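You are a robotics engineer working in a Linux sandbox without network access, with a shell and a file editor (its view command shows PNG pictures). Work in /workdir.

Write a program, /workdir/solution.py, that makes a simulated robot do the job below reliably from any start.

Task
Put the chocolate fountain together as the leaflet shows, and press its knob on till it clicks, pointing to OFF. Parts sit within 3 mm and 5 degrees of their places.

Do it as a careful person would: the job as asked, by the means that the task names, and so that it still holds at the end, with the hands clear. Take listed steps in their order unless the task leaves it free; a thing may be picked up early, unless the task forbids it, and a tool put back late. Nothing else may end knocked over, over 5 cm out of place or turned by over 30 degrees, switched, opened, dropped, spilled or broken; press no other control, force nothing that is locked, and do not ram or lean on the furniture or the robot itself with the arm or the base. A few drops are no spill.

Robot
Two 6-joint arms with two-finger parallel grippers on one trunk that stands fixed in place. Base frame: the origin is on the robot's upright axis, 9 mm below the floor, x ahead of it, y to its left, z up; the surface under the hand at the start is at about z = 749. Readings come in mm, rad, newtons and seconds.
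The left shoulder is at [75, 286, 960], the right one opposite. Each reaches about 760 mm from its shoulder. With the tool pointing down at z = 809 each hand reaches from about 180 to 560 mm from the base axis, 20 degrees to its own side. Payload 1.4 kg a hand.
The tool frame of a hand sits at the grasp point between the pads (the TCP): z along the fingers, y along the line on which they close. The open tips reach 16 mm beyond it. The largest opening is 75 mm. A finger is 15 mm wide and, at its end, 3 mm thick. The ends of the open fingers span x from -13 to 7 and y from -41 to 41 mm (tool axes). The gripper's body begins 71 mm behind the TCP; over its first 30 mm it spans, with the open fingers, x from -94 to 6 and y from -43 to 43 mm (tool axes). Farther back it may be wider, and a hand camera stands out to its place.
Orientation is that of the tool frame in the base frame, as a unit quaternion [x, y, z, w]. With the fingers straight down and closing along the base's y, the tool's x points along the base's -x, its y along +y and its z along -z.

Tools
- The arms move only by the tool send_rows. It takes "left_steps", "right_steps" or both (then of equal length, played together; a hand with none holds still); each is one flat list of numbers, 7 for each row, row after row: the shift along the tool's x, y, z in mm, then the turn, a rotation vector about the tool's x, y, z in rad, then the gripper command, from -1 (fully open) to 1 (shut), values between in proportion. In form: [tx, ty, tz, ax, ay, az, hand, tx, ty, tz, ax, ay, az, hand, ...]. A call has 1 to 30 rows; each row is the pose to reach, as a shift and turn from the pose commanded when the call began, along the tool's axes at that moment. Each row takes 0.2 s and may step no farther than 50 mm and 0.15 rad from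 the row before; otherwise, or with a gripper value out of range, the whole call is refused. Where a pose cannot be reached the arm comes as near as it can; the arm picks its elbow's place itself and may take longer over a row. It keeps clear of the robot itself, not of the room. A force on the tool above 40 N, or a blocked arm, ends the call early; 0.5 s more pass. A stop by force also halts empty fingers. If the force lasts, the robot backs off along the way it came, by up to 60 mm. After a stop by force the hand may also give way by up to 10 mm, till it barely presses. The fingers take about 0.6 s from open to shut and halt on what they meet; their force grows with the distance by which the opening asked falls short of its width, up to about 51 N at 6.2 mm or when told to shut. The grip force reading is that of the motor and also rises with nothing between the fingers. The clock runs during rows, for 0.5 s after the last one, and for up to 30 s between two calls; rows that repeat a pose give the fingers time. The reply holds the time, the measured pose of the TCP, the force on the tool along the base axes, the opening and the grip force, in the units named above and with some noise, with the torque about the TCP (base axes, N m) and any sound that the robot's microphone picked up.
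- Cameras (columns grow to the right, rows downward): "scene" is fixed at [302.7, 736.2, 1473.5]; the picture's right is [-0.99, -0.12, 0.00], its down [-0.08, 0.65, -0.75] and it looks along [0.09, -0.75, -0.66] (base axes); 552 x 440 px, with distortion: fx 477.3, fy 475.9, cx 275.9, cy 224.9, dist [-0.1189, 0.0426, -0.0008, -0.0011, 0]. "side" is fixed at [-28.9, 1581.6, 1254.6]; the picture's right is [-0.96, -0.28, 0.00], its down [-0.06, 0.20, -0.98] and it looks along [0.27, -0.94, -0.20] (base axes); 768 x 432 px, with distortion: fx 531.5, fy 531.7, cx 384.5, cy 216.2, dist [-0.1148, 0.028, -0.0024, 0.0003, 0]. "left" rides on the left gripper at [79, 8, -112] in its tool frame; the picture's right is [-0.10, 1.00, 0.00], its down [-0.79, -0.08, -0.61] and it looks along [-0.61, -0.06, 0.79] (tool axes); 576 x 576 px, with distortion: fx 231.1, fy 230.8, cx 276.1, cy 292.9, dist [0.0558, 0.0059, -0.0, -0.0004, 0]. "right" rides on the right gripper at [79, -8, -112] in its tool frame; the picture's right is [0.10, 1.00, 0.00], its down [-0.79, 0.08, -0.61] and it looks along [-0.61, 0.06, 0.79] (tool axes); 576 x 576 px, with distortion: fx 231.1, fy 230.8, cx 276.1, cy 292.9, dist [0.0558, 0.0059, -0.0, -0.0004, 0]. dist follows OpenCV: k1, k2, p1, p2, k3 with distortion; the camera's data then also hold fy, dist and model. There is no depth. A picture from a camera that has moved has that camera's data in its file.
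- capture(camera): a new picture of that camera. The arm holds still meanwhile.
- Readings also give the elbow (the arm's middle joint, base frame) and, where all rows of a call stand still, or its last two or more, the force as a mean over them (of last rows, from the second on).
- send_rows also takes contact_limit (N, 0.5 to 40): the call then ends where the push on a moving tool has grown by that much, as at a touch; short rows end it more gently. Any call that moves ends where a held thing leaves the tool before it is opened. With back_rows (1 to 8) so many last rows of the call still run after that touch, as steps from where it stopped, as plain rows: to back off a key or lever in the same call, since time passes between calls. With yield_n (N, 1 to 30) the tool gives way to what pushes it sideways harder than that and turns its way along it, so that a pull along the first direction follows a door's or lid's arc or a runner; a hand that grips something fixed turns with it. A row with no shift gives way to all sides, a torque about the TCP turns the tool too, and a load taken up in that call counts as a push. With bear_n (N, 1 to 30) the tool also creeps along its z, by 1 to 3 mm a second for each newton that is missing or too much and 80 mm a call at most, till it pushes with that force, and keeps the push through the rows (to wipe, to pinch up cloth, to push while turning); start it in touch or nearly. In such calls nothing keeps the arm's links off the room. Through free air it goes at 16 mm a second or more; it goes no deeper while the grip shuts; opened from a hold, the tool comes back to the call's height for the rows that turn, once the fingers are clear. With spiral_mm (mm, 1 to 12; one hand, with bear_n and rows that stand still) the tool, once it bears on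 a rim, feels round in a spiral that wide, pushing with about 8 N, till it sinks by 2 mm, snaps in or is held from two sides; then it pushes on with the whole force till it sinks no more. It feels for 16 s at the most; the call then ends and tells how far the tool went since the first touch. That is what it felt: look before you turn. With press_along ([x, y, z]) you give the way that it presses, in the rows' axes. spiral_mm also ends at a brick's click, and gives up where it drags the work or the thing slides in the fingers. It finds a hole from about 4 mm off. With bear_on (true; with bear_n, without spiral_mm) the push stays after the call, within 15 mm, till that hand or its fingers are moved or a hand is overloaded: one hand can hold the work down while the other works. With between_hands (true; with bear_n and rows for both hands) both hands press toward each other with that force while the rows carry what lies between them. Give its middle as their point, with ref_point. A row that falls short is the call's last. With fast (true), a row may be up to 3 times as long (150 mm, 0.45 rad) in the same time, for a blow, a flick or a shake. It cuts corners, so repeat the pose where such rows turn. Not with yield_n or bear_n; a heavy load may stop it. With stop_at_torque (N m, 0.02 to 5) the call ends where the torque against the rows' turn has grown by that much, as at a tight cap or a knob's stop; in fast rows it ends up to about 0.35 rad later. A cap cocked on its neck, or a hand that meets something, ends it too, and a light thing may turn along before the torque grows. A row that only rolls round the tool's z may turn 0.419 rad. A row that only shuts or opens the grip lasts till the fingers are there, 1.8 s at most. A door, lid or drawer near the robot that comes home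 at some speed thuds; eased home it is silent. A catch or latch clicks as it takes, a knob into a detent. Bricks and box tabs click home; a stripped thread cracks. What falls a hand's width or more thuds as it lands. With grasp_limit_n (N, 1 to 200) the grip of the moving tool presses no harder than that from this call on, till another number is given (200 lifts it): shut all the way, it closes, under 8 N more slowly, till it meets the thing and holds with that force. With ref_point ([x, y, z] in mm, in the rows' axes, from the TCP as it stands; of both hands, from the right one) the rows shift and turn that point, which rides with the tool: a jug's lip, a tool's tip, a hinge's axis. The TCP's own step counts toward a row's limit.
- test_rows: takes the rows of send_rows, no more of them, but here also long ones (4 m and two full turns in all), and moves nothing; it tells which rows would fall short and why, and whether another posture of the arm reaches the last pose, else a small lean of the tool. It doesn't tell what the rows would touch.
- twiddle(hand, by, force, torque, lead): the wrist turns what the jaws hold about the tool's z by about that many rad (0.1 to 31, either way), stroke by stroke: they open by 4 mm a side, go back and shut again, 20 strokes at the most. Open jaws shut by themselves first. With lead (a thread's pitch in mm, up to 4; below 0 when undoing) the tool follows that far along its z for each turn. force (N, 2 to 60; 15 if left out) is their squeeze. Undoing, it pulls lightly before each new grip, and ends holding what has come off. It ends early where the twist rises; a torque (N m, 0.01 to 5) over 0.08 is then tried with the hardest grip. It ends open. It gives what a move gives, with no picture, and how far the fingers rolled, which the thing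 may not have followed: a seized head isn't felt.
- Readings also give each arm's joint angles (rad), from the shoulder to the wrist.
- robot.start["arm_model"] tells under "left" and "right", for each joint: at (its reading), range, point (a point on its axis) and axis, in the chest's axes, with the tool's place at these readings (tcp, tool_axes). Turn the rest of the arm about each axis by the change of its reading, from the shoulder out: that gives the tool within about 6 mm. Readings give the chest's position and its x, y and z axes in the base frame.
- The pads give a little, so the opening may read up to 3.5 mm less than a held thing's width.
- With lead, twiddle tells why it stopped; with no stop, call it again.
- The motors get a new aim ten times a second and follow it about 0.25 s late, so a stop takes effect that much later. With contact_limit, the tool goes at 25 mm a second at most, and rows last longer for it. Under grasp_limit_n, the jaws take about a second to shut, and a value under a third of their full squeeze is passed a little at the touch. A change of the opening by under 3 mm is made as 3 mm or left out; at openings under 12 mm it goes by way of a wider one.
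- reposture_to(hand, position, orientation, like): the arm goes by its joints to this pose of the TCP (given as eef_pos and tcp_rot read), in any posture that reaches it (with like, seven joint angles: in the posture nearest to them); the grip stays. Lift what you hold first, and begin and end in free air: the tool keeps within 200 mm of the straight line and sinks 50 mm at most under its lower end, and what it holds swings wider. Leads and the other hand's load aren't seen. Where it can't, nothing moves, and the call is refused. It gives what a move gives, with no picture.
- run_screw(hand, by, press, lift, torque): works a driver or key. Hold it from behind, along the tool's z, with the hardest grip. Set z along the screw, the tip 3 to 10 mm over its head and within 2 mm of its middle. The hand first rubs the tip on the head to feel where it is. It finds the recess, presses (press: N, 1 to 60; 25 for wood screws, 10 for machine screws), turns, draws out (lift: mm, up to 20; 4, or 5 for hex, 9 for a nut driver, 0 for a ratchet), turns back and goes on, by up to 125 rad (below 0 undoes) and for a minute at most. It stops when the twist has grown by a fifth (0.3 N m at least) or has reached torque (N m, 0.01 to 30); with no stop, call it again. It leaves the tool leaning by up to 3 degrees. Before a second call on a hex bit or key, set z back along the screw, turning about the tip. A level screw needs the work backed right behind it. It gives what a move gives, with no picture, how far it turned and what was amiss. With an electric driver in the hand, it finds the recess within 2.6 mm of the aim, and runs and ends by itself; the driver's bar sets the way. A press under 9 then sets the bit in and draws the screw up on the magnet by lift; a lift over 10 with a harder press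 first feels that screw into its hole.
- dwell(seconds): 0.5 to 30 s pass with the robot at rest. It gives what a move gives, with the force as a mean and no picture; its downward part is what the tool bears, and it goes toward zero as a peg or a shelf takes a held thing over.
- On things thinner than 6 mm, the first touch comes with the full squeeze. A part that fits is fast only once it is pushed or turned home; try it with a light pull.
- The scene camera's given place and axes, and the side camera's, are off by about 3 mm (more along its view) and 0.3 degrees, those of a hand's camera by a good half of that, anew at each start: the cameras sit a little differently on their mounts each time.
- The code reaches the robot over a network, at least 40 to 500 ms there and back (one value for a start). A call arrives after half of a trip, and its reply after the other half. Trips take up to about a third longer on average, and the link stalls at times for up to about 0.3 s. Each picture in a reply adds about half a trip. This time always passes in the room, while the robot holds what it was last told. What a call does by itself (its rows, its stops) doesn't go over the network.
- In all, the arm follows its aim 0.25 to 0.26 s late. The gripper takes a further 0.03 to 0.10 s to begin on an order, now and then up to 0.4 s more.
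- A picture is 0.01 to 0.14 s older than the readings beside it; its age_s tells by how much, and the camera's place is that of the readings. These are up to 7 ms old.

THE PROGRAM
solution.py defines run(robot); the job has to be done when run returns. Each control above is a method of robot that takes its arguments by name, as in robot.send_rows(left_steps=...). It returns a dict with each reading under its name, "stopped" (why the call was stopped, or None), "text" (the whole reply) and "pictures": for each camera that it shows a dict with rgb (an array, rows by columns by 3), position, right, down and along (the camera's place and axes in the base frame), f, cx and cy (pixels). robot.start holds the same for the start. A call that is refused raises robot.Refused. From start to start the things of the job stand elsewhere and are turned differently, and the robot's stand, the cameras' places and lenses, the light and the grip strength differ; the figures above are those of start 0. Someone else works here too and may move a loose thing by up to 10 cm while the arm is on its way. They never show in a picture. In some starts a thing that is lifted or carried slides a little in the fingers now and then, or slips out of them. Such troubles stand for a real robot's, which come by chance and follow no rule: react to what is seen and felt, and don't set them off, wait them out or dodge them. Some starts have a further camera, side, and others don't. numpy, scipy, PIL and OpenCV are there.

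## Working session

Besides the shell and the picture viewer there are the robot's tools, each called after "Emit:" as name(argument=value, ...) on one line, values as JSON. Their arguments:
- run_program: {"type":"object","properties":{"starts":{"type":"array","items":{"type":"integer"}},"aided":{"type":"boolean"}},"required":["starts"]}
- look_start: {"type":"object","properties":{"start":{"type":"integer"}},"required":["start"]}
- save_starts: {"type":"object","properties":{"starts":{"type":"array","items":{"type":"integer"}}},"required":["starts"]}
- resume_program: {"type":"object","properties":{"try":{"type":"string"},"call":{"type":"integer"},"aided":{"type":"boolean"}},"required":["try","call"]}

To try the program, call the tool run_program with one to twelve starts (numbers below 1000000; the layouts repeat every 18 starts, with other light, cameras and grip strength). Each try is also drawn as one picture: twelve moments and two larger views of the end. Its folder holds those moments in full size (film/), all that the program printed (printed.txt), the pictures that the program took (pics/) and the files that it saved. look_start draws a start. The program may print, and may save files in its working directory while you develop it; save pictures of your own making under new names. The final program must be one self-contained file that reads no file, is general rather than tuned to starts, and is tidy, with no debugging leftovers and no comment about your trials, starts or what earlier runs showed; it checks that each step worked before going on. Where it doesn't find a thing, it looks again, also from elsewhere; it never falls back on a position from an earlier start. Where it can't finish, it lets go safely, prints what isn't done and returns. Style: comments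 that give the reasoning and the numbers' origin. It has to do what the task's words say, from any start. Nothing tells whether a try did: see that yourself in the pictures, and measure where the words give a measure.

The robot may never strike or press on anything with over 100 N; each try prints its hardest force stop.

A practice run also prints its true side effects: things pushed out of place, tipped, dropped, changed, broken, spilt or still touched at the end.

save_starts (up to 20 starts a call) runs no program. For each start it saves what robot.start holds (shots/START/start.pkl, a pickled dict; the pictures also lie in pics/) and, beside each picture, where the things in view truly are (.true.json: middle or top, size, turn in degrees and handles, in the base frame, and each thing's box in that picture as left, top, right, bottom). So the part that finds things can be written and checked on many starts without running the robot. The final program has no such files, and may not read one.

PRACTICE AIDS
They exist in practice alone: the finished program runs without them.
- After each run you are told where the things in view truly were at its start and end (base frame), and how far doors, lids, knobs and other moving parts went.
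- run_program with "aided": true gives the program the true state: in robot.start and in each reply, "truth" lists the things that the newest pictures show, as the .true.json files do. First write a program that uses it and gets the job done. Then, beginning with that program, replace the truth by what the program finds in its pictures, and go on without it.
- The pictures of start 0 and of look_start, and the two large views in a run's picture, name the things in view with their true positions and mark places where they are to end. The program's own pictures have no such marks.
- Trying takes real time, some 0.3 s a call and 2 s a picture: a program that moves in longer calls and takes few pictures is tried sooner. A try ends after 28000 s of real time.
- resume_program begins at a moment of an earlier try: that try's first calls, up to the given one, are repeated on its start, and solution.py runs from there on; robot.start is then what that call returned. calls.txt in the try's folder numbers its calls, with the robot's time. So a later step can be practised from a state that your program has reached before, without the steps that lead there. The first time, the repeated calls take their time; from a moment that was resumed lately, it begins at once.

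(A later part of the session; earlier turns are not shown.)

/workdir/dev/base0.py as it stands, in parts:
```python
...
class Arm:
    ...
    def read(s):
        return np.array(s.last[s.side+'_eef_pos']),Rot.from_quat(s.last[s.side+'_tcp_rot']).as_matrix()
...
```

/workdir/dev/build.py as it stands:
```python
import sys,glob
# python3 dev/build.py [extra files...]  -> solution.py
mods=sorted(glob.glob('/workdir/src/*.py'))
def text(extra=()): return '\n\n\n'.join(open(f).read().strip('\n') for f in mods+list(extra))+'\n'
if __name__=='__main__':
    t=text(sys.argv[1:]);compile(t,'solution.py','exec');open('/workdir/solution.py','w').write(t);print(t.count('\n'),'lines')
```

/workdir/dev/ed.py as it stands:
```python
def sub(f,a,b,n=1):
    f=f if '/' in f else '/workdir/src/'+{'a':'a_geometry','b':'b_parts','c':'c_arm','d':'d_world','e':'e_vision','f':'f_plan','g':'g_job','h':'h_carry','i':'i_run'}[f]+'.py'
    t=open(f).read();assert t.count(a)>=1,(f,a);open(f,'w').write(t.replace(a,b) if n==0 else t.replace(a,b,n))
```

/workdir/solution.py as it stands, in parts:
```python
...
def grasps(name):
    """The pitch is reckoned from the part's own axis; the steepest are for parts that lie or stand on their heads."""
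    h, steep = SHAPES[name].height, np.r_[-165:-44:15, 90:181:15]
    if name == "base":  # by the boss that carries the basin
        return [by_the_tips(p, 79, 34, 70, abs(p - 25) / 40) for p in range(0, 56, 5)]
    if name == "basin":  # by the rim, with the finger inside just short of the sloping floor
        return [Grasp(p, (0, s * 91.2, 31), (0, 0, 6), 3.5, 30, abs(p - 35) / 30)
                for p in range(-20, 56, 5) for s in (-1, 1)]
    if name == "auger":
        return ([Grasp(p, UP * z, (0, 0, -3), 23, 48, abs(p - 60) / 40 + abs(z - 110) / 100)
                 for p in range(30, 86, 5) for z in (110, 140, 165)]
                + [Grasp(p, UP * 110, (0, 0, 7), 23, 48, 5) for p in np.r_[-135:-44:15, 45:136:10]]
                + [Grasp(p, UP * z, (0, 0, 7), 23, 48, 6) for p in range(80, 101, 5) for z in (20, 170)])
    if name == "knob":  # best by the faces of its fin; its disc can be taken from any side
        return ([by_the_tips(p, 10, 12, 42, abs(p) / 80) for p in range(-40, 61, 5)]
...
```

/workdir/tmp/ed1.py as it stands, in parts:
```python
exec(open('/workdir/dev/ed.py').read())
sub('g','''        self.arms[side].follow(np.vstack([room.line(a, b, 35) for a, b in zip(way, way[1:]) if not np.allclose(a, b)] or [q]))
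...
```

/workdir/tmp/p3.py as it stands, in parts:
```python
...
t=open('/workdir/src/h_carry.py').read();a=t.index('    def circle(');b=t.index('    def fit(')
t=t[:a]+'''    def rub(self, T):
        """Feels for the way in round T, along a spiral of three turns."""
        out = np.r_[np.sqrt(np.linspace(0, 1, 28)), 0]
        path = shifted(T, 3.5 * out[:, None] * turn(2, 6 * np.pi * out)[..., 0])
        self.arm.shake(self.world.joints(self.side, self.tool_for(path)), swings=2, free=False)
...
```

Emit:
run_program(starts=[304,322,311,315,319,313,317,309,312,305], aided=true)

```text
start 304: the program ran to its end; ended at 1329 s after 432 calls; force stops 0; side effects: none; picture: runs/043_start304/film.png
truly, at the start (base frame, mm): fountain base middle [486.0, -25.0, 814.0], turned 89.0 degrees; fountain basin middle [336.0, 170.0, 770.0], turned -84.0 degrees; long column tube middle [508.0, 148.0, 800.0], turned -46.0 degrees; large fountain tier middle [316.0, -338.0, 767.0], turned -96.0 degrees; medium column tube middle [307.0, -217.0, 788.0], turned 30.0 degrees; medium fountain tier middle [507.0, -393.0, 766.0], turned -176.0 degrees; short column tube middle [554.0, -221.0, 780.0], turned 48.0 degrees; small fountain tier middle [558.0, 267.0, 764.0], turned 97.0 degrees; fountain crown middle [710.0, -286.0, 768.0], turned 103.0 degrees; fountain auger middle [613.0, -342.0, 856.0], turned -96.0 degrees; fountain knob middle [266.0, -16.0, 762.0], turned -40.0 degrees; green lead middle [413.0, -551.0, 752.0]; orange lead middle [423.0, -659.0, 752.0]; green plug middle [547.0, -512.0, 757.0], turned -84.0 degrees; green plug middle [552.0, -563.0, 757.0], turned -84.0 degrees; orange plug middle [558.0, -619.0, 757.0], turned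 -84.0 degrees
truly, at the end (base frame, mm): fountain base middle [472.0, -24.0, 814.0], turned 68.0 degrees; fountain basin middle [436.0, -9.0, 845.0], turned -92.0 degrees; long column tube middle [435.0, -9.0, 879.0], turned -58.0 degrees; large fountain tier middle [436.0, -10.0, 897.0], turned -24.0 degrees; medium column tube middle [435.0, -10.0, 953.0], turned 64.0 degrees; medium fountain tier middle [436.0, -9.0, 961.0], turned -122.0 degrees; short column tube middle [436.0, -9.0, 1007.0], turned 77.0 degrees; small fountain tier middle [436.0, -10.0, 1009.0], turned 67.0 degrees; fountain crown middle [436.0, -9.0, 1041.0], turned 139.0 degrees; fountain auger middle [435.0, -9.0, 943.0], turned -51.0 degrees; fountain knob middle [550.0, -55.0, 795.0], turned 69.0 degrees
truly, parts that move: date tag printer roll cover turns from 0 (shut) to 100 (open) degrees: -0 at the start, -0 to -0 on the way, -0 at the end

start 322: the program ran to its end; ended at 1289 s after 451 calls; force stops 0; side effects: none; picture: runs/043_start322/film.png
truly, at the start (base frame, mm): fountain base middle [486.0, -25.0, 797.0], turned 89.0 degrees; fountain basin middle [336.0, 170.0, 752.0], turned -84.0 degrees; long column tube middle [508.0, 148.0, 782.0], turned -46.0 degrees; large fountain tier middle [316.0, -338.0, 750.0], turned -96.0 degrees; medium column tube middle [307.0, -217.0, 770.0], turned 30.0 degrees; medium fountain tier middle [507.0, -393.0, 748.0], turned -176.0 degrees; short column tube middle [554.0, -221.0, 762.0], turned 48.0 degrees; small fountain tier middle [558.0, 267.0, 746.0], turned 97.0 degrees; fountain crown middle [710.0, -286.0, 750.0], turned 103.0 degrees; fountain auger middle [613.0, -342.0, 838.0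], turned -96.0 degrees; fountain knob middle [266.0, -16.0, 744.0], turned -40.0 degrees; green lead middle [413.0, -551.0, 735.0]; orange lead middle [423.0, -659.0, 735.0]; green plug middle [547.0, -512.0, 739.0], turned -84.0 degrees; green plug middle [552.0, -563.0, 739.0], turned -84.0 degrees; orange plug middle [558.0, -619.0, 739.0], turned -84.0 degrees
truly, at the end (base frame, mm): fountain base middle [473.0, -23.0, 797.0], turned 69.0 degrees; fountain basin middle [436.0, -8.0, 827.0], turned -121.0 degrees; long column tube middle [436.0, -8.0, 861.0], turned -60.0 degrees; large fountain tier middle [436.0, -9.0, 879.0], turned -125.0 degrees; medium column tube middle [436.0, -8.0, 935.0], turned 69.0 degrees; medium fountain tier middle [436.0, -7.0, 943.0], turned -121.0 degrees; short column tube middle [436.0, -8.0, 989.0], turned 72.0 degrees; small fountain tier middle [437.0, -8.0, 991.0], turned 64.0 degrees; fountain crown middle [436.0, -7.0, 1023.0], turned 129.0 degrees; fountain auger middle [435.0, -8.0, 925.0], turned -50.0 degrees; fountain knob middle [551.0, -53.0, 777.0], turned 69.0 degrees
truly, parts that move: date tag printer roll cover turns from 0 (shut) to 100 (open) degrees: -0 at the start, -0 to -0 on the way, -0 at the end

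start 311: the program ran to its end; ended at 1078 s after 399 calls; force stops 0; side effects: none; picture: runs/043_start311/film.png
truly, at the start (base frame, mm): fountain base middle [516.0, -112.0, 805.0], turned 92.0 degrees; fountain basin middle [386.0, 105.0, 760.0], turned -71.0 degrees; long column tube middle [446.0, -327.0, 790.0], turned 118.0 degrees; large fountain tier middle [342.0, -441.0, 758.0], turned 94.0 degrees; medium column tube middle [345.0, -292.0, 778.0], turned -43.0 degrees; medium fountain tier middle [502.0, -462.0, 756.0], turned 86.0 degrees; short column tube middle [583.0, -246.0, 770.0], turned 43.0 degrees; small fountain tier middle [589.0, 86.0, 754.0], turned -28.0 degrees; fountain crown middle [310.0, -91.0, 758.0], turned -135.0 degrees; fountain auger middle [644.0, -390.0, 846.0], turned -95.0 degrees; fountain knob middle [362.0, -196.0, 752.0], turned 94.0 degrees; green lead middle [411.0, -612.0, 743.0]; orange lead middle [417.0, -719.0, 743.0]
truly, at the end (base frame, mm): fountain base middle [498.0, -109.0, 805.0], turned 68.0 degrees; fountain basin middle [462.0, -95.0, 835.0], turned -94.0 degrees; long column tube middle [462.0, -94.0, 869.0], turned 119.0 degrees; large fountain tier middle [462.0, -94.0, 887.0], turned 146.0 degrees; medium column tube middle [462.0, -94.0, 943.0], turned -26.0 degrees; medium fountain tier middle [463.0, -94.0, 951.0], turned 133.0 degrees; short column tube middle [463.0, -95.0, 997.0], turned 38.0 degrees; small fountain tier middle [463.0, -95.0, 999.0], turned -45.0 degrees; fountain crown middle [463.0, -95.0, 1031.0], turned -106.0 degrees; fountain auger middle [461.0, -95.0, 933.0], turned -78.0 degrees; fountain knob middle [576.0, -141.0, 785.0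], turned 69.0 degrees
truly, parts that move: date tag printer roll cover turns from 0 (shut) to 100 (open) degrees: -0 at the start, -0 to -0 on the way, -0 at the end

start 315: the program ran to its end; ended at 1446 s after 450 calls; force stops 0; side effects: none; picture: runs/043_start315/film.png
truly, at the start (base frame, mm): fountain base middle [539.0, 88.0, 812.0], turned 103.0 degrees; fountain basin middle [306.0, 259.0, 767.0], turned -75.0 degrees; long column tube middle [557.0, 248.0, 797.0], turned -59.0 degrees; large fountain tier middle [380.0, -231.0, 765.0], turned -10.0 degrees; medium column tube middle [377.0, 36.0, 785.0], turned -22.0 degrees; medium fountain tier middle [669.0, -220.0, 763.0], turned 46.0 degrees; short column tube middle [368.0, -77.0, 777.0], turned -171.0 degrees; small fountain tier middle [551.0, 371.0, 761.0], turned -152.0 degrees; fountain crown middle [552.0, -67.0, 765.0], turned 106.0 degrees; fountain auger middle [694.0, -66.0, 853.0], turned -73.0 degrees; fountain knob middle [307.0, 44.0, 759.0], turned 158.0 degrees
truly, at the end (base frame, mm): fountain base middle [530.0, 81.0, 812.0], turned 124.0 degrees; fountain basin middle [497.0, 60.0, 842.0], turned -100.0 degrees; long column tube middle [497.0, 59.0, 876.0], turned -84.0 degrees; large fountain tier middle [498.0, 59.0, 894.0], turned 15.0 degrees; medium column tube middle [497.0, 58.0, 950.0], turned -56.0 degrees; medium fountain tier middle [497.0, 58.0, 958.0], turned 80.0 degrees; short column tube middle [497.0, 57.0, 1004.0], turned -141.0 degrees; small fountain tier middle [498.0, 57.0, 1006.0], turned 167.0 degrees; fountain crown middle [497.0, 57.0, 1038.0], turned 28.0 degrees; fountain auger middle [497.0, 58.0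, 940.0], turned -55.0 degrees; fountain knob middle [599.0, 129.0, 792.0], turned 125.0 degrees
truly, parts that move: date tag printer roll cover turns from 0 (shut) to 100 (open) degrees: -0 at the start, -0 to -0 on the way, -0 at the end

start 319: the program ran to its end; ended at 1438 s after 501 calls; force stops 0; side effects: none; picture: runs/043_start319/film.png
truly, at the start (base frame, mm): fountain base middle [527.0, -215.0, 797.0], turned 79.0 degrees; fountain basin middle [400.0, 88.0, 752.0], turned -171.0 degrees; long column tube middle [542.0, -64.0, 782.0], turned 2.0 degrees; large fountain tier middle [315.0, -433.0, 750.0], turned 80.0 degrees; medium column tube middle [359.0, -192.0, 770.0], turned 17.0 degrees; medium fountain tier middle [445.0, -551.0, 748.0], turned 161.0 degrees; short column tube middle [286.0, -233.0, 762.0], turned 168.0 degrees; small fountain tier middle [631.0, 21.0, 746.0], turned -22.0 degrees; fountain crown middle [459.0, -354.0, 750.0], turned -59.0 degrees; fountain auger middle [625.0, -413.0, 838.0], turned -68.0 degrees; fountain knob middle [621.0, -78.0, 744.0], turned -156.0 degrees
truly, at the end (base frame, mm): fountain base middle [509.0, -211.0, 797.0], turned 60.0 degrees; fountain basin middle [475.0, -191.0, 827.0], turned 114.0 degrees; long column tube middle [475.0, -190.0, 861.0], turned 48.0 degrees; large fountain tier middle [476.0, -190.0, 879.0], turned 57.0 degrees; medium column tube middle [475.0, -189.0, 935.0], turned 34.0 degrees; medium fountain tier middle [475.0, -189.0, 943.0], turned -155.0 degrees; short column tube middle [475.0, -189.0, 989.0], turned 124.0 degrees; small fountain tier middle [475.0, -189.0, 991.0], turned -26.0 degrees; fountain crown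 middle [475.0, -188.0, 1023.0], turned -81.0 degrees; fountain auger middle [475.0, -191.0, 925.0], turned -46.0 degrees; fountain knob middle [581.0, -253.0, 777.0], turned 59.0 degrees
truly, parts that move: date tag printer roll cover turns from 0 (shut) to 100 (open) degrees: 8 at the start, 8 to 8 on the way, 8 at the end

start 313: the program ran to its end; ended at 1237 s after 452 calls; force stops 0; side effects: none; picture: runs/043_start313/film.png
truly, at the start (base frame, mm): fountain base middle [363.0, 63.0, 809.0], turned -41.0 degrees; fountain basin middle [131.0, 279.0, 764.0], turned 127.0 degrees; long column tube middle [361.0, 250.0, 794.0], turned 176.0 degrees; large fountain tier middle [444.0, -206.0, 762.0], turned -156.0 degrees; medium column tube middle [497.0, 237.0, 782.0], turned -113.0 degrees; medium fountain tier middle [571.0, -68.0, 760.0], turned 120.0 degrees; short column tube middle [563.0, 111.0, 774.0], turned 138.0 degrees; small fountain tier middle [292.0, 321.0, 758.0], turned -52.0 degrees; fountain crown middle [418.0, 329.0, 762.0], turned 49.0 degrees; fountain auger middle [690.0, 7.0, 850.0], turned -66.0 degrees; fountain knob middle [283.0, 187.0, 756.0], turned -16.0 degrees; green lead middle [578.0, -332.0, 747.0]; orange lead middle [637.0, -423.0, 747.0]; green plug middle [678.0, -235.0, 752.0], turned -57.0 degrees; green plug middle [707.0, -278.0, 752.0], turned -57.0 degrees; fountain leaflet middle [587.0, 391.0, 877.0], turned -60.0 degrees
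truly, at the end (base frame, mm): fountain base middle [363.0, 63.0, 809.0], turned -41.0 degrees; fountain basin middle [388.0, 94.0, 839.0], turned -121.0 degrees; long column tube middle [389.0, 93.0, 873.0], turned 131.0 degrees; large fountain tier middle [390.0, 93.0, 891.0], turned -138.0 degrees; medium column tube middle [390.0, 93.0, 947.0], turned -124.0 degrees; medium fountain tier middle [390.0, 93.0, 955.0], turned 145.0 degrees; short column tube middle [390.0, 92.0, 1001.0], turned 170.0 degrees; small fountain tier middle [390.0, 91.0, 1003.0], turned -129.0 degrees; fountain crown middle [390.0, 92.0, 1035.0], turned 39.0 degrees; fountain auger middle [389.0, 94.0, 937.0], turned -39.0 degrees; fountain knob middle [308.0, -1.0, 789.0], turned -41.0 degrees
truly, parts that move: date tag printer roll cover turns from 0 (shut) to 100 (open) degrees: 17.5 at the start, 17.5 to 17.5 on the way, 17.5 at the end

start 317: the program ran to its end; ended at 1090 s after 381 calls; force stops 0; side effects: none; picture: runs/043_start317/film.png
truly, at the start (base frame, mm): fountain base middle [464.0, -18.0, 807.0], turned -105.0 degrees; fountain basin middle [399.0, 205.0, 762.0], turned -100.0 degrees; long column tube middle [612.0, -153.0, 792.0], turned 76.0 degrees; large fountain tier middle [303.0, -347.0, 760.0], turned 154.0 degrees; medium column tube middle [305.0, -200.0, 780.0], turned -63.0 degrees; medium fountain tier middle [455.0, -390.0, 758.0], turned -99.0 degrees; short column tube middle [665.0, 18.0, 772.0], turned 1.0 degrees; small fountain tier middle [624.0, 188.0, 756.0], turned 17.0 degrees; fountain crown middle [594.0, -285.0, 760.0], turned 164.0 degrees; fountain auger middle [703.0, -255.0, 848.0],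 turned -96.0 degrees; fountain knob middle [312.0, 70.0, 754.0], turned -32.0 degrees; green lead middle [310.0, -479.0, 745.0]; green plug middle [450.0, -477.0, 750.0], turned -100.0 degrees; green plug middle [442.0, -528.0, 750.0], turned -100.0 degrees; orange lead middle [291.0, -585.0, 745.0]; orange plug middle [432.0, -583.0, 750.0], turned -100.0 degrees
truly, at the end (base frame, mm): fountain base middle [464.0, -18.0, 807.0], turned -105.0 degrees; fountain basin middle [503.0, -29.0, 837.0], turned -128.0 degrees; long column tube middle [503.0, -28.0, 871.0], turned 70.0 degrees; large fountain tier middle [503.0, -29.0, 889.0], turned 168.0 degrees; medium column tube middle [502.0, -28.0, 945.0], turned -29.0 degrees; medium fountain tier middle [503.0, -28.0, 953.0], turned -52.0 degrees; short column tube middle [503.0, -28.0, 999.0], turned 17.0 degrees; small fountain tier middle [504.0, -28.0, 1001.0], turned -4.0 degrees; fountain crown middle [503.0, -27.0, 1033.0], turned -162.0 degrees; fountain auger middle [502.0, -28.0, 935.0], turned -66.0 degrees; fountain knob middle [382.0, 4.0, 787.0], turned -105.0 degrees
truly, parts that move: date tag printer roll cover turns from 0 (shut) to 100 (open) degrees: -0 at the start, -0 to -0 on the way, -0 at the end; date tag printer friday key slides from 0 (shut) to 4 (open) mm: -0 at the start, -0 to -0 on the way, -0 at the end

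start 309: the program ran to its end; ended at 1243 s after 430 calls; force stops 0; side effects: none; picture: runs/043_start309/film.png
truly, at the start (base frame, mm): fountain base middle [370.0, 138.0, 812.0], turned -78.0 degrees; fountain basin middle [304.0, 326.0, 767.0], turned 14.0 degrees; long column tube middle [538.0, 194.0, 797.0], turned 72.0 degrees; large fountain tier middle [339.0, -257.0, 765.0], turned -3.0 degrees; medium column tube middle [558.0, 17.0, 785.0], turned 134.0 degrees; medium fountain tier middle [426.0, -44.0, 763.0], turned -94.0 degrees; short column tube middle [319.0, -76.0, 777.0], turned -49.0 degrees; small fountain tier middle [515.0, 366.0, 761.0], turned -172.0 degrees; fountain crown middle [702.0, -62.0, 765.0], turned -169.0 degrees; fountain auger middle [609.0, -85.0, 853.0], turned -79.0 degrees; fountain knob middle [244.0, -22.0, 759.0], turned 126.0 degrees; green lead middle [423.0, -372.0, 750.0]; orange lead middle [444.0, -478.0, 750.0]; green plug middle [563.0, -370.0, 755.0], turned -79.0 degrees; orange plug middle [574.0, -425.0, 755.0], turned -79.0 degrees; green plug middle [553.0, -320.0, 755.0], turned -79.0 degrees
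truly, at the end (base frame, mm): fountain base middle [370.0, 138.0, 812.0], turned -78.0 degrees; fountain basin middle [410.0, 146.0, 842.0], turned 24.0 degrees; long column tube middle [409.0, 146.0, 876.0], turned 129.0 degrees; large fountain tier middle [410.0, 146.0, 894.0], turned 8.0 degrees; medium column tube middle [410.0, 146.0, 950.0], turned 133.0 degrees; medium fountain tier middle [410.0, 147.0, 958.0], turned -81.0 degrees; short column tube middle [410.0, 146.0, 1004.0], turned -10.0 degrees; small fountain tier middle [411.0, 146.0, 1006.0], turned 161.0 degrees; fountain crown middle [409.0, 146.0, 1038.0], turned -138.0 degrees; fountain auger middle [409.0, 147.0, 940.0], turned -47.0 degrees; fountain knob middle [288.0, 120.0, 792.0], turned -77.0 degrees
truly, parts that move: date tag printer roll cover turns from 0 (shut) to 100 (open) degrees: -0 at the start, -0 to -0 on the way, -0 at the end

start 312: the program ran to its end; ended at 1138 s after 381 calls; force stops 0; side effects: none; picture: runs/043_start312/film.png
truly, at the start (base frame, mm): fountain base middle [428.0, 249.0, 799.0], turned -56.0 degrees; fountain basin middle [265.0, 370.0, 754.0], turned -57.0 degrees; long column tube middle [649.0, 206.0, 784.0], turned -160.0 degrees; large fountain tier middle [565.0, -128.0, 752.0], turned -144.0 degrees; medium column tube middle [330.0, 91.0, 772.0], turned 112.0 degrees; medium fountain tier middle [543.0, 73.0, 750.0], turned 123.0 degrees; short column tube middle [574.0, 360.0, 764.0], turned 83.0 degrees; small fountain tier middle [366.0, 535.0, 748.0], turned 108.0 degrees; fountain crown middle [449.0, 440.0, 752.0], turned -177.0 degrees; fountain auger middle [686.0, 30.0, 840.0], turned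 -40.0 degrees; fountain knob middle [406.0, 24.0, 746.0], turned -159.0 degrees; fountain leaflet middle [682.0, 489.0, 867.0], turned -52.0 degrees
truly, at the end (base frame, mm): fountain base middle [428.0, 249.0, 799.0], turned -56.0 degrees; fountain basin middle [462.0, 272.0, 829.0], turned -119.0 degrees; long column tube middle [462.0, 272.0, 863.0], turned 174.0 degrees; large fountain tier middle [462.0, 272.0, 881.0], turned -64.0 degrees; medium column tube middle [462.0, 271.0, 937.0], turned 161.0 degrees; medium fountain tier middle [463.0, 272.0, 945.0], turned 133.0 degrees; short column tube middle [463.0, 271.0, 991.0], turned 141.0 degrees; small fountain tier middle [463.0, 271.0, 993.0], turned 60.0 degrees; fountain crown middle [463.0, 271.0, 1025.0], turned -173.0 degrees; fountain auger middle [461.0, 272.0, 927.0], turned -18.0 degrees; fountain knob middle [358.0, 203.0, 779.0], turned -58.0 degrees
truly, parts that move: date tag printer roll cover turns from 0 (shut) to 100 (open) degrees: -0 at the start, -0 to -0 on the way, -0 at the end

start 305: the program ran to its end; ended at 1143 s after 406 calls; force stops 0; side effects: none; picture: runs/043_start305/film.png
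truly, at the start (base frame, mm): fountain base middle [467.0, 114.0, 802.0], turned -79.0 degrees; fountain basin middle [353.0, 318.0, 757.0], turned -83.0 degrees; long column tube middle [641.0, 202.0, 787.0], turned 121.0 degrees; large fountain tier middle [402.0, -210.0, 755.0], turned -169.0 degrees; medium column tube middle [315.0, 66.0, 775.0], turned -180.0 degrees; medium fountain tier middle [587.0, -146.0, 753.0], turned -176.0 degrees; short column tube middle [492.0, -47.0, 767.0], turned -177.0 degrees; small fountain tier middle [549.0, 299.0, 751.0], turned 37.0 degrees; fountain crown middle [648.0, -8.0, 755.0], turned 108.0 degrees; fountain auger middle [741.0, -19.0, 843.0], turned -84.0 degrees; fountain knob middle [375.0, -55.0, 749.0], turned 136.0 degrees; green lead middle [505.0, -378.0, 740.0]; orange lead middle [525.0, -484.0, 740.0]; green plug middle [645.0, -377.0, 745.0], turned -79.0 degrees; green plug middle [636.0, -326.0, 745.0], turned -79.0 degrees; orange plug middle [656.0, -432.0, 745.0], turned -79.0 degrees
truly, at the end (base frame, mm): fountain base middle [467.0, 114.0, 802.0], turned -79.0 degrees; fountain basin middle [507.0, 121.0, 832.0], turned -133.0 degrees; long column tube middle [507.0, 121.0, 866.0], turned 146.0 degrees; large fountain tier middle [507.0, 122.0, 884.0], turned -171.0 degrees; medium column tube middle [506.0, 122.0, 940.0], turned 159.0 degrees; medium fountain tier middle [506.0, 122.0, 948.0], turned -150.0 degrees; short column tube middle [507.0, 122.0, 994.0], turned 179.0 degrees; small fountain tier middle [508.0, 122.0, 996.0], turned 18.0 degrees; fountain crown middle [508.0, 122.0, 1028.0], turned 119.0 degrees; fountain auger middle [506.0, 121.0, 930.0], turned -65.0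 degrees; fountain knob middle [384.0, 98.0, 782.0], turned -79.0 degrees
truly, parts that move: date tag printer roll cover turns from 0 (shut) to 100 (open) degrees: -0 at the start, -0 to -0 on the way, -0 at the end
```

```bash
cd /workdir; dev/sum '043_*' 900 | sed -E 's/\*\* MOVED at call [0-9]+ (basin|base) [^;]*;//g; s/\[call [0-9]+ \[.heard: snap.\] None \]/snap/; s/\[call ([0-9]+) \[[^;]*held thing[^!]*!![^;]*;[^;]*;/SLIP@\1/g' | cut -c1-420; grep -c PRESS runs/043_*/printed.txt | tr '\n' ' '; ls runs | sed 's/_.*//' | uniq | tail -5
```

```text
== 043_start304 END 432 1328.9 cpu 176.199
  43 156s FIND_AGAIN base;@ba @kn snap; 
== 043_start305 END 406 1142.8 cpu 166.389
@ba !! basin missing;  35 125s FIND_AGAIN basin; @shtu 291 856s FIND_AGAIN knob;@kn snap; 
== 043_start309 END 430 1243.0 cpu 168.961
@ba !! basin missing; 36 127s FIND_AGAIN basin;@kn snap; 
== 043_start311 END 399 1077.8 cpu 171.124
  42 131s FIND_AGAIN base;@ba @metu 223 641s FIND_AGAIN knob;@kn snap; 
== 043_start312 END 381 1138.2 cpu 161.519
@ba @kn snap; 
== 043_start313 END 452 1236.5 cpu 186.958
@ba @cr ** MOVED at call 366 crown [418. 329. 762.] -> [341. 283. 762.] tilt 0; !! crown missing; 370 1048s FIND_AGAIN crown;@kn snap; 
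== 043_start315 END 450 1446.0 cpu 181.288
  41 151s FIND_AGAIN base;@ba @cr SLIP@334 339 1117s FIND_AGAIN crown;@kn snap; 
== 043_start317 END 381 1089.6 cpu 158.400
@ba @kn snap; 
== 043_start319 END 501 1437.9 cpu 193.077
  43 135s FIND_AGAIN base;@ba SLIP@59 63 187s FIND_AGAIN basin;@kn !! fingers do not get to knob; snap; 
== 043_start322 END 451 1289.0 cpu 181.957
  43 147s FIND_AGAIN base;@ba @cr ** MOVED at call 329 crown [ 710. -286. 750.] -> [ 650. -233. 750.] tilt 0; !! crown missing; 333 984s FIND_AGAIN crown;@kn snap; 
runs/043_start304/printed.txt:1 runs/043_start305/printed.txt:1 runs/043_start309/printed.txt:1 runs/043_start311/printed.txt:1 runs/043_start312/printed.txt:1 runs/043_start313/printed.txt:1 runs/043_start315/printed.txt:1 runs/043_start317/printed.txt:1 runs/043_start319/printed.txt:1 runs/043_start322/printed.txt:1 035
036
037
038
043
```

```bash
cd /workdir && dev/lg 043_start305 24 46 120 | grep -v look; dev/lg 043_start309 24 47 120 | grep -v look; n=$(grep -B1 'do not get' runs/043_start319/printed.txt | head -1 | awk '{print $1}'); dev/lg 043_start319 $((n-16)) $((n+22)) 120 | grep -v gap; python3 - <<'EOF'
import pickle
for r,ks in(('043_start305',(30,31,32,33,44,45)),('043_start309',(31,32,33,34))):
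    for e in pickle.load(open(f'/workdir/runs/{r}/log.pkl','rb')):
        if e[0]=='go' and e[3] in ks:
            o=e[4];b=[t for t in o['truth'] if t['name']=='fountain basin'][0];print(e[3],o['clock'],o['left_eef_pos'],o['left_finger_gap'],o['left_finger_force'],b['centre'],b['yaw'],b['tilt'])
EOF
```

```text
 24 87s ASSEMBLE basin cpu 88
 24 87s TAKE basin left p35 y-45 w3.5 c2 cpu 90
 25 gap 30 -> 29.8
 30 110s ease left [0.1 -0.9 -0.3] trim [-1 1 0 -2 0 -1] F [-0.1 -0.2 -0.9]
 31 gap 0 -> 8.2
 !! Trouble the basin is not where it was
 31 116s GIVE_UP basin left p35 y-45 w3.5 c2 cpu 91
 ** MOVED at call 32 basin [354 317 758] -> [358 319 758] tilt 0
 33 gap 30 -> 30.0
 35 125s FIND_AGAIN basin cpu 91
 38 133s TAKE basin left p35 y-45 w3.5 c2 cpu 93
 39 gap 30 -> 30.0
 44 149s ease left [0.4 -0.8 -0.7] trim [-1 2 0 -4 1 -0] F [-2.1 0.7 -1.6]
 ** MOVED at call 45 basin [359 319 757] -> [364 318 758] tilt 0
 45 gap 0 -> 3.8
 find basin:0.84@303,330 meti:0.76@425,-40 smti:0.74@514,370 lati:0.65@337,-252 base:0.88@407,151
 find knob:0.63@243,-17 shtu:0.62@317,-70 peg:0.55@608,-80 metu:0.53@556,21 lotu:0.52@536,197 crown:0.40@699,-57
 find basin:0.86@302,330 meti:0.76@425,-40 smti:0.76@514,371 lati:0.66@337,-252 base:0.91@407,151
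 find knob:0.63@243,-17 shtu:0.62@317,-71 peg:0.55@608,-81 metu:0.54@556,21 lotu:0.52@536,197 crown:0.41@700,-57
 find basin:0.86@302,330 smti:0.76@514,371 meti:0.76@426,-40 lati:0.66@338,-252 base:0.91@407,151
 find knob:0.63@243,-17 shtu:0.62@317,-71 peg:0.56@609,-80 metu:0.54@556,22 lotu:0.53@536,198 crown:0.41@700,-56
 24 56s TURN_BASE cpu 82
 25 90s ASSEMBLE basin cpu 88
 25 90s TAKE basin left p15 y-22 w3.5 c2 cpu 89
 26 gap 30 -> 30.0
 31 112s ease left [-0.8 0.2 0.1] trim [0 -1 1 0 -1 0] F [-1.7 -0.3 -1 ]
 32 gap 0 -> 6.9
 !! Trouble the basin is not where it was
 32 118s GIVE_UP basin left p15 y-22 w3.5 c2 cpu 90
 34 gap 30 -> 30.0
 36 127s FIND_AGAIN basin cpu 90
 39 136s TAKE basin left p20 y-22 w3.5 c2 cpu 92
 40 gap 30 -> 30.0
 45 153s ease left [0.7 0.8 -0.1] trim [1 2 -3 1 -1 1] F [-0.7 0.4 -1.2]
 46 gap 0 -> 3.6
 399 1132s ASSEMBLE knob cpu 169
 399 1132s TAKE knob left p50 y0 w12 c7 cpu 174
 401 1144s look#120 left base:44/80 basin:66/69 lati:73/31 knob:60/66
 404 1148s look#121 left base:68/83 knob:60/68
 406 1150s look#122 left base:79/79 knob:57/84
 407 1157s ease left [1.2 -0.1 1.5] trim [0 2 -7 5 -0 0] F [4.8 -2.8 -0.1]
 408 1161s ease left [-0 0.6 -2.2] trim [0 5 -7 4 -1 0] F [2.1 -1.3 0.4]
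 409 1166s ease left [-2.7 2.1 -6.9] trim [0 6 -0 2 -2 1] F [0 0.8 -1.5]
 410 1171s ease left [2.6 -1.1 5.5] trim [0 6 -7 5 -2 1] F [9.5 -3.6 -0.8]
 411 1175s ease left [3.2 -1.7 7.1] trim [0 4 -15 6 -3 1] F [-7.2 3.9 1.5]
 412 1180s ease left [-4 1.9 -9 ] trim [0 5 -7 3 -3 0] F [9.5 -5.8 -2.4]
 413 1185s ease left [-2.2 0.6 -4.7] trim [0 6 -1 -0 -2 -0] F [4.8 -3.1 -1.2]
 414 1190s ease left [-0.7 1.1 -3.6] trim [0 10 -2 0 -1 1] F [10.3 -4.2 -1.6]
 !! Trouble the fingers do not get to the knob
 414 1190s GIVE_UP knob left p50 y0 w12 c7 cpu 176
 418 1200s TAKE knob right p50 y45 w32 c8 cpu 181
 420 1212s look#123 right basin:94/52 lati:82/22 knob:64/51
 423 1218s look#124 right base:52/54 knob:51/71
 425 1220s look#125 right base:63/57 knob:32/86
 426 1228s ease right [2.9 2.7 4.6] trim [1 -0 -7 3 -0 -1] F [1.1 0.3 0.6]
 427 1232s ease right [-1.3 -0.2 -2.2] trim [0 -1 -2 -2 -3 -1] F [-0.2 0.5 0.2]
 428 1236s ease right [-1.4 -0.1 -1.4] trim [0 -1 0 -1 -4 0] F [-2.2 -1.1 -0.3]
 429 1240s ease right [0.5 0.5 1.1] trim [0 -1 -2 2 -5 0] F [0.5 1.2 -0.6]
 432 1244s look#126 right base:47/61 knob:57/81
 432 1244s SET_DOWN knob right p50 y45 w32 c8 cpu 184
 434 1251s look#127 right base:56/25 knob:63/81
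 435 1258s ease right [0.8 -1 -1.1] trim [-2 3 -1 -1 -1 -0] F [1.1 0.2 0.1]
 436 1261s ease right [0 -0.5 0.7] trim [0 3 -1 -1 -1 -0] F [-0.1 1 1 ]
30 110.0 [373.4, 229.2, 774.9] 29.8 0.1 [353.0, 318.0, 757.0] -83.0 0
31 115.8 [374.8, 230.6, 775.9] 8.2 55.4 [354.0, 317.0, 758.0] -82.0 0
32 116.6 [376.9, 230.0, 779.1] 3.8 55.8 [358.0, 319.0, 758.0] -84.0 0
33 117.8 [376.8, 229.8, 779.1] 30.0 0.1 [359.0, 319.0, 757.0] -84.0 0
44 149.2 [377.5, 229.1, 774.1] 30.0 0.1 [359.0, 319.0, 757.0] -84.0 0
45 150.8 [380.8, 229.0, 779.2] 3.8 55.8 [364.0, 318.0, 758.0] -84.0 0
31 111.8 [321.9, 411.8, 781.8] 30.0 0.1 [304.0, 326.0, 767.0] 14.0 0
32 117.7 [321.8, 410.7, 782.5] 6.9 58.6 [304.0, 327.0, 767.0] 14.0 0
33 118.6 [321.8, 410.3, 782.4] 6.9 59.1 [304.0, 327.0, 767.0] 14.0 0
34 119.8 [321.6, 410.8, 782.4] 30.0 0.0 [304.0, 327.0, 767.0] 14.0 0
```

```bash
cd /workdir && cat > tmp/x.py <<'EOF'
exec(open('/workdir/dev/ed.py').read())
sub('f','''(0, s * 91.2, 31)''','''(0, s * 91.2, 33)''')
EOF
python3 tmp/x.py && python3 dev/build.py && cp -r src tmp/src_v9; grep -n -i -E "print\(|open\(|pickle|start [0-9]|run [0-9]|trial|debug|TODO" solution.py; grep -n -B3 '^# -----' solution.py | grep -v '^[0-9]*-$' | cut -c1-110 | head -40
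```

```text
2061 lines
2054:        print(f"Stopping: {trouble}.")
2061:    print(f"Not fitted: {', '.join(undone)}." if undone else "The fountain is put together, with its knob at OFF.")
29-    """A step did not work out; the caller looks again and decides what to do."""
32:# ---------------------------------------------------------------- poses (4 x 4, mm and rad)
--
113-HEADINGS = pose(R=turn(2, np.radians(np.arange(0, 360, 7.5))))
116:# ---------------------------------------------------------------- the arm
--
188-    return 9.81e-3 * (axes[..., 1] * lever[..., 0] - axes[..., 0] * lever[..., 1])
191:# ---------------------------------------------------------------- the parts and the hand
--
383-    return np.stack(centres, 1), np.array([45, 45, 45, 55, 70, 62, 52, 45, 42, 35, 35], float)
386:# ---------------------------------------------------------------- driving a soft arm with friction
--
500-    return (joint_loads(side, q, load) - joint_loads(side, q, Arm.EMPTY)) / Arm.STIFFNESS
503:# ---------------------------------------------------------------- what is believed to be where
--
644-    return pose(picture["position"], Rotation.from_matrix(axes).as_matrix())
647:# ---------------------------------------------------------------- where the parts belong
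--
689-    return world.parent[name] == STEPS[name][0] and np.linalg.norm(off[:3, 3]) < 2.7 and askew < 4.5
692:# ---------------------------------------------------------------- matching outlines to pictures
--
917-                world.anchor["knob"] = world.anchor["knob"] @ pose(R=turn(2, angle))
920:# ---------------------------------------------------------------- finding parts on the table
--
1060-    return np.linalg.norm(axes[0][:, None] - axes[1], axis=2).min() < 0.7 * (SHAPES[name].radius + SHAPES
1063:# ---------------------------------------------------------------- keeping clear
--
1204-    return np.minimum(room.min(1), 100 * np.maximum(1.0 - q[:, 4] * np.sign(q[:, 5]), 1.8 - np.abs(q[:, 5
1207:# ---------------------------------------------------------------- choosing a grasp
--
1370-    return (move, spot) if np.isfinite(least) else (None, None)
1373:# ---------------------------------------------------------------- choosing where to look from
--
1401-    return hidden[0]  # it still shows what lies round the point
1404:# ---------------------------------------------------------------- moving and looking
--
1613-                self.find_again(name)
1616:# ---------------------------------------------------------------- taking and fitting a part
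--
1925-        self.job.slide(side, world.where(side) @ BACK_OFF)
```

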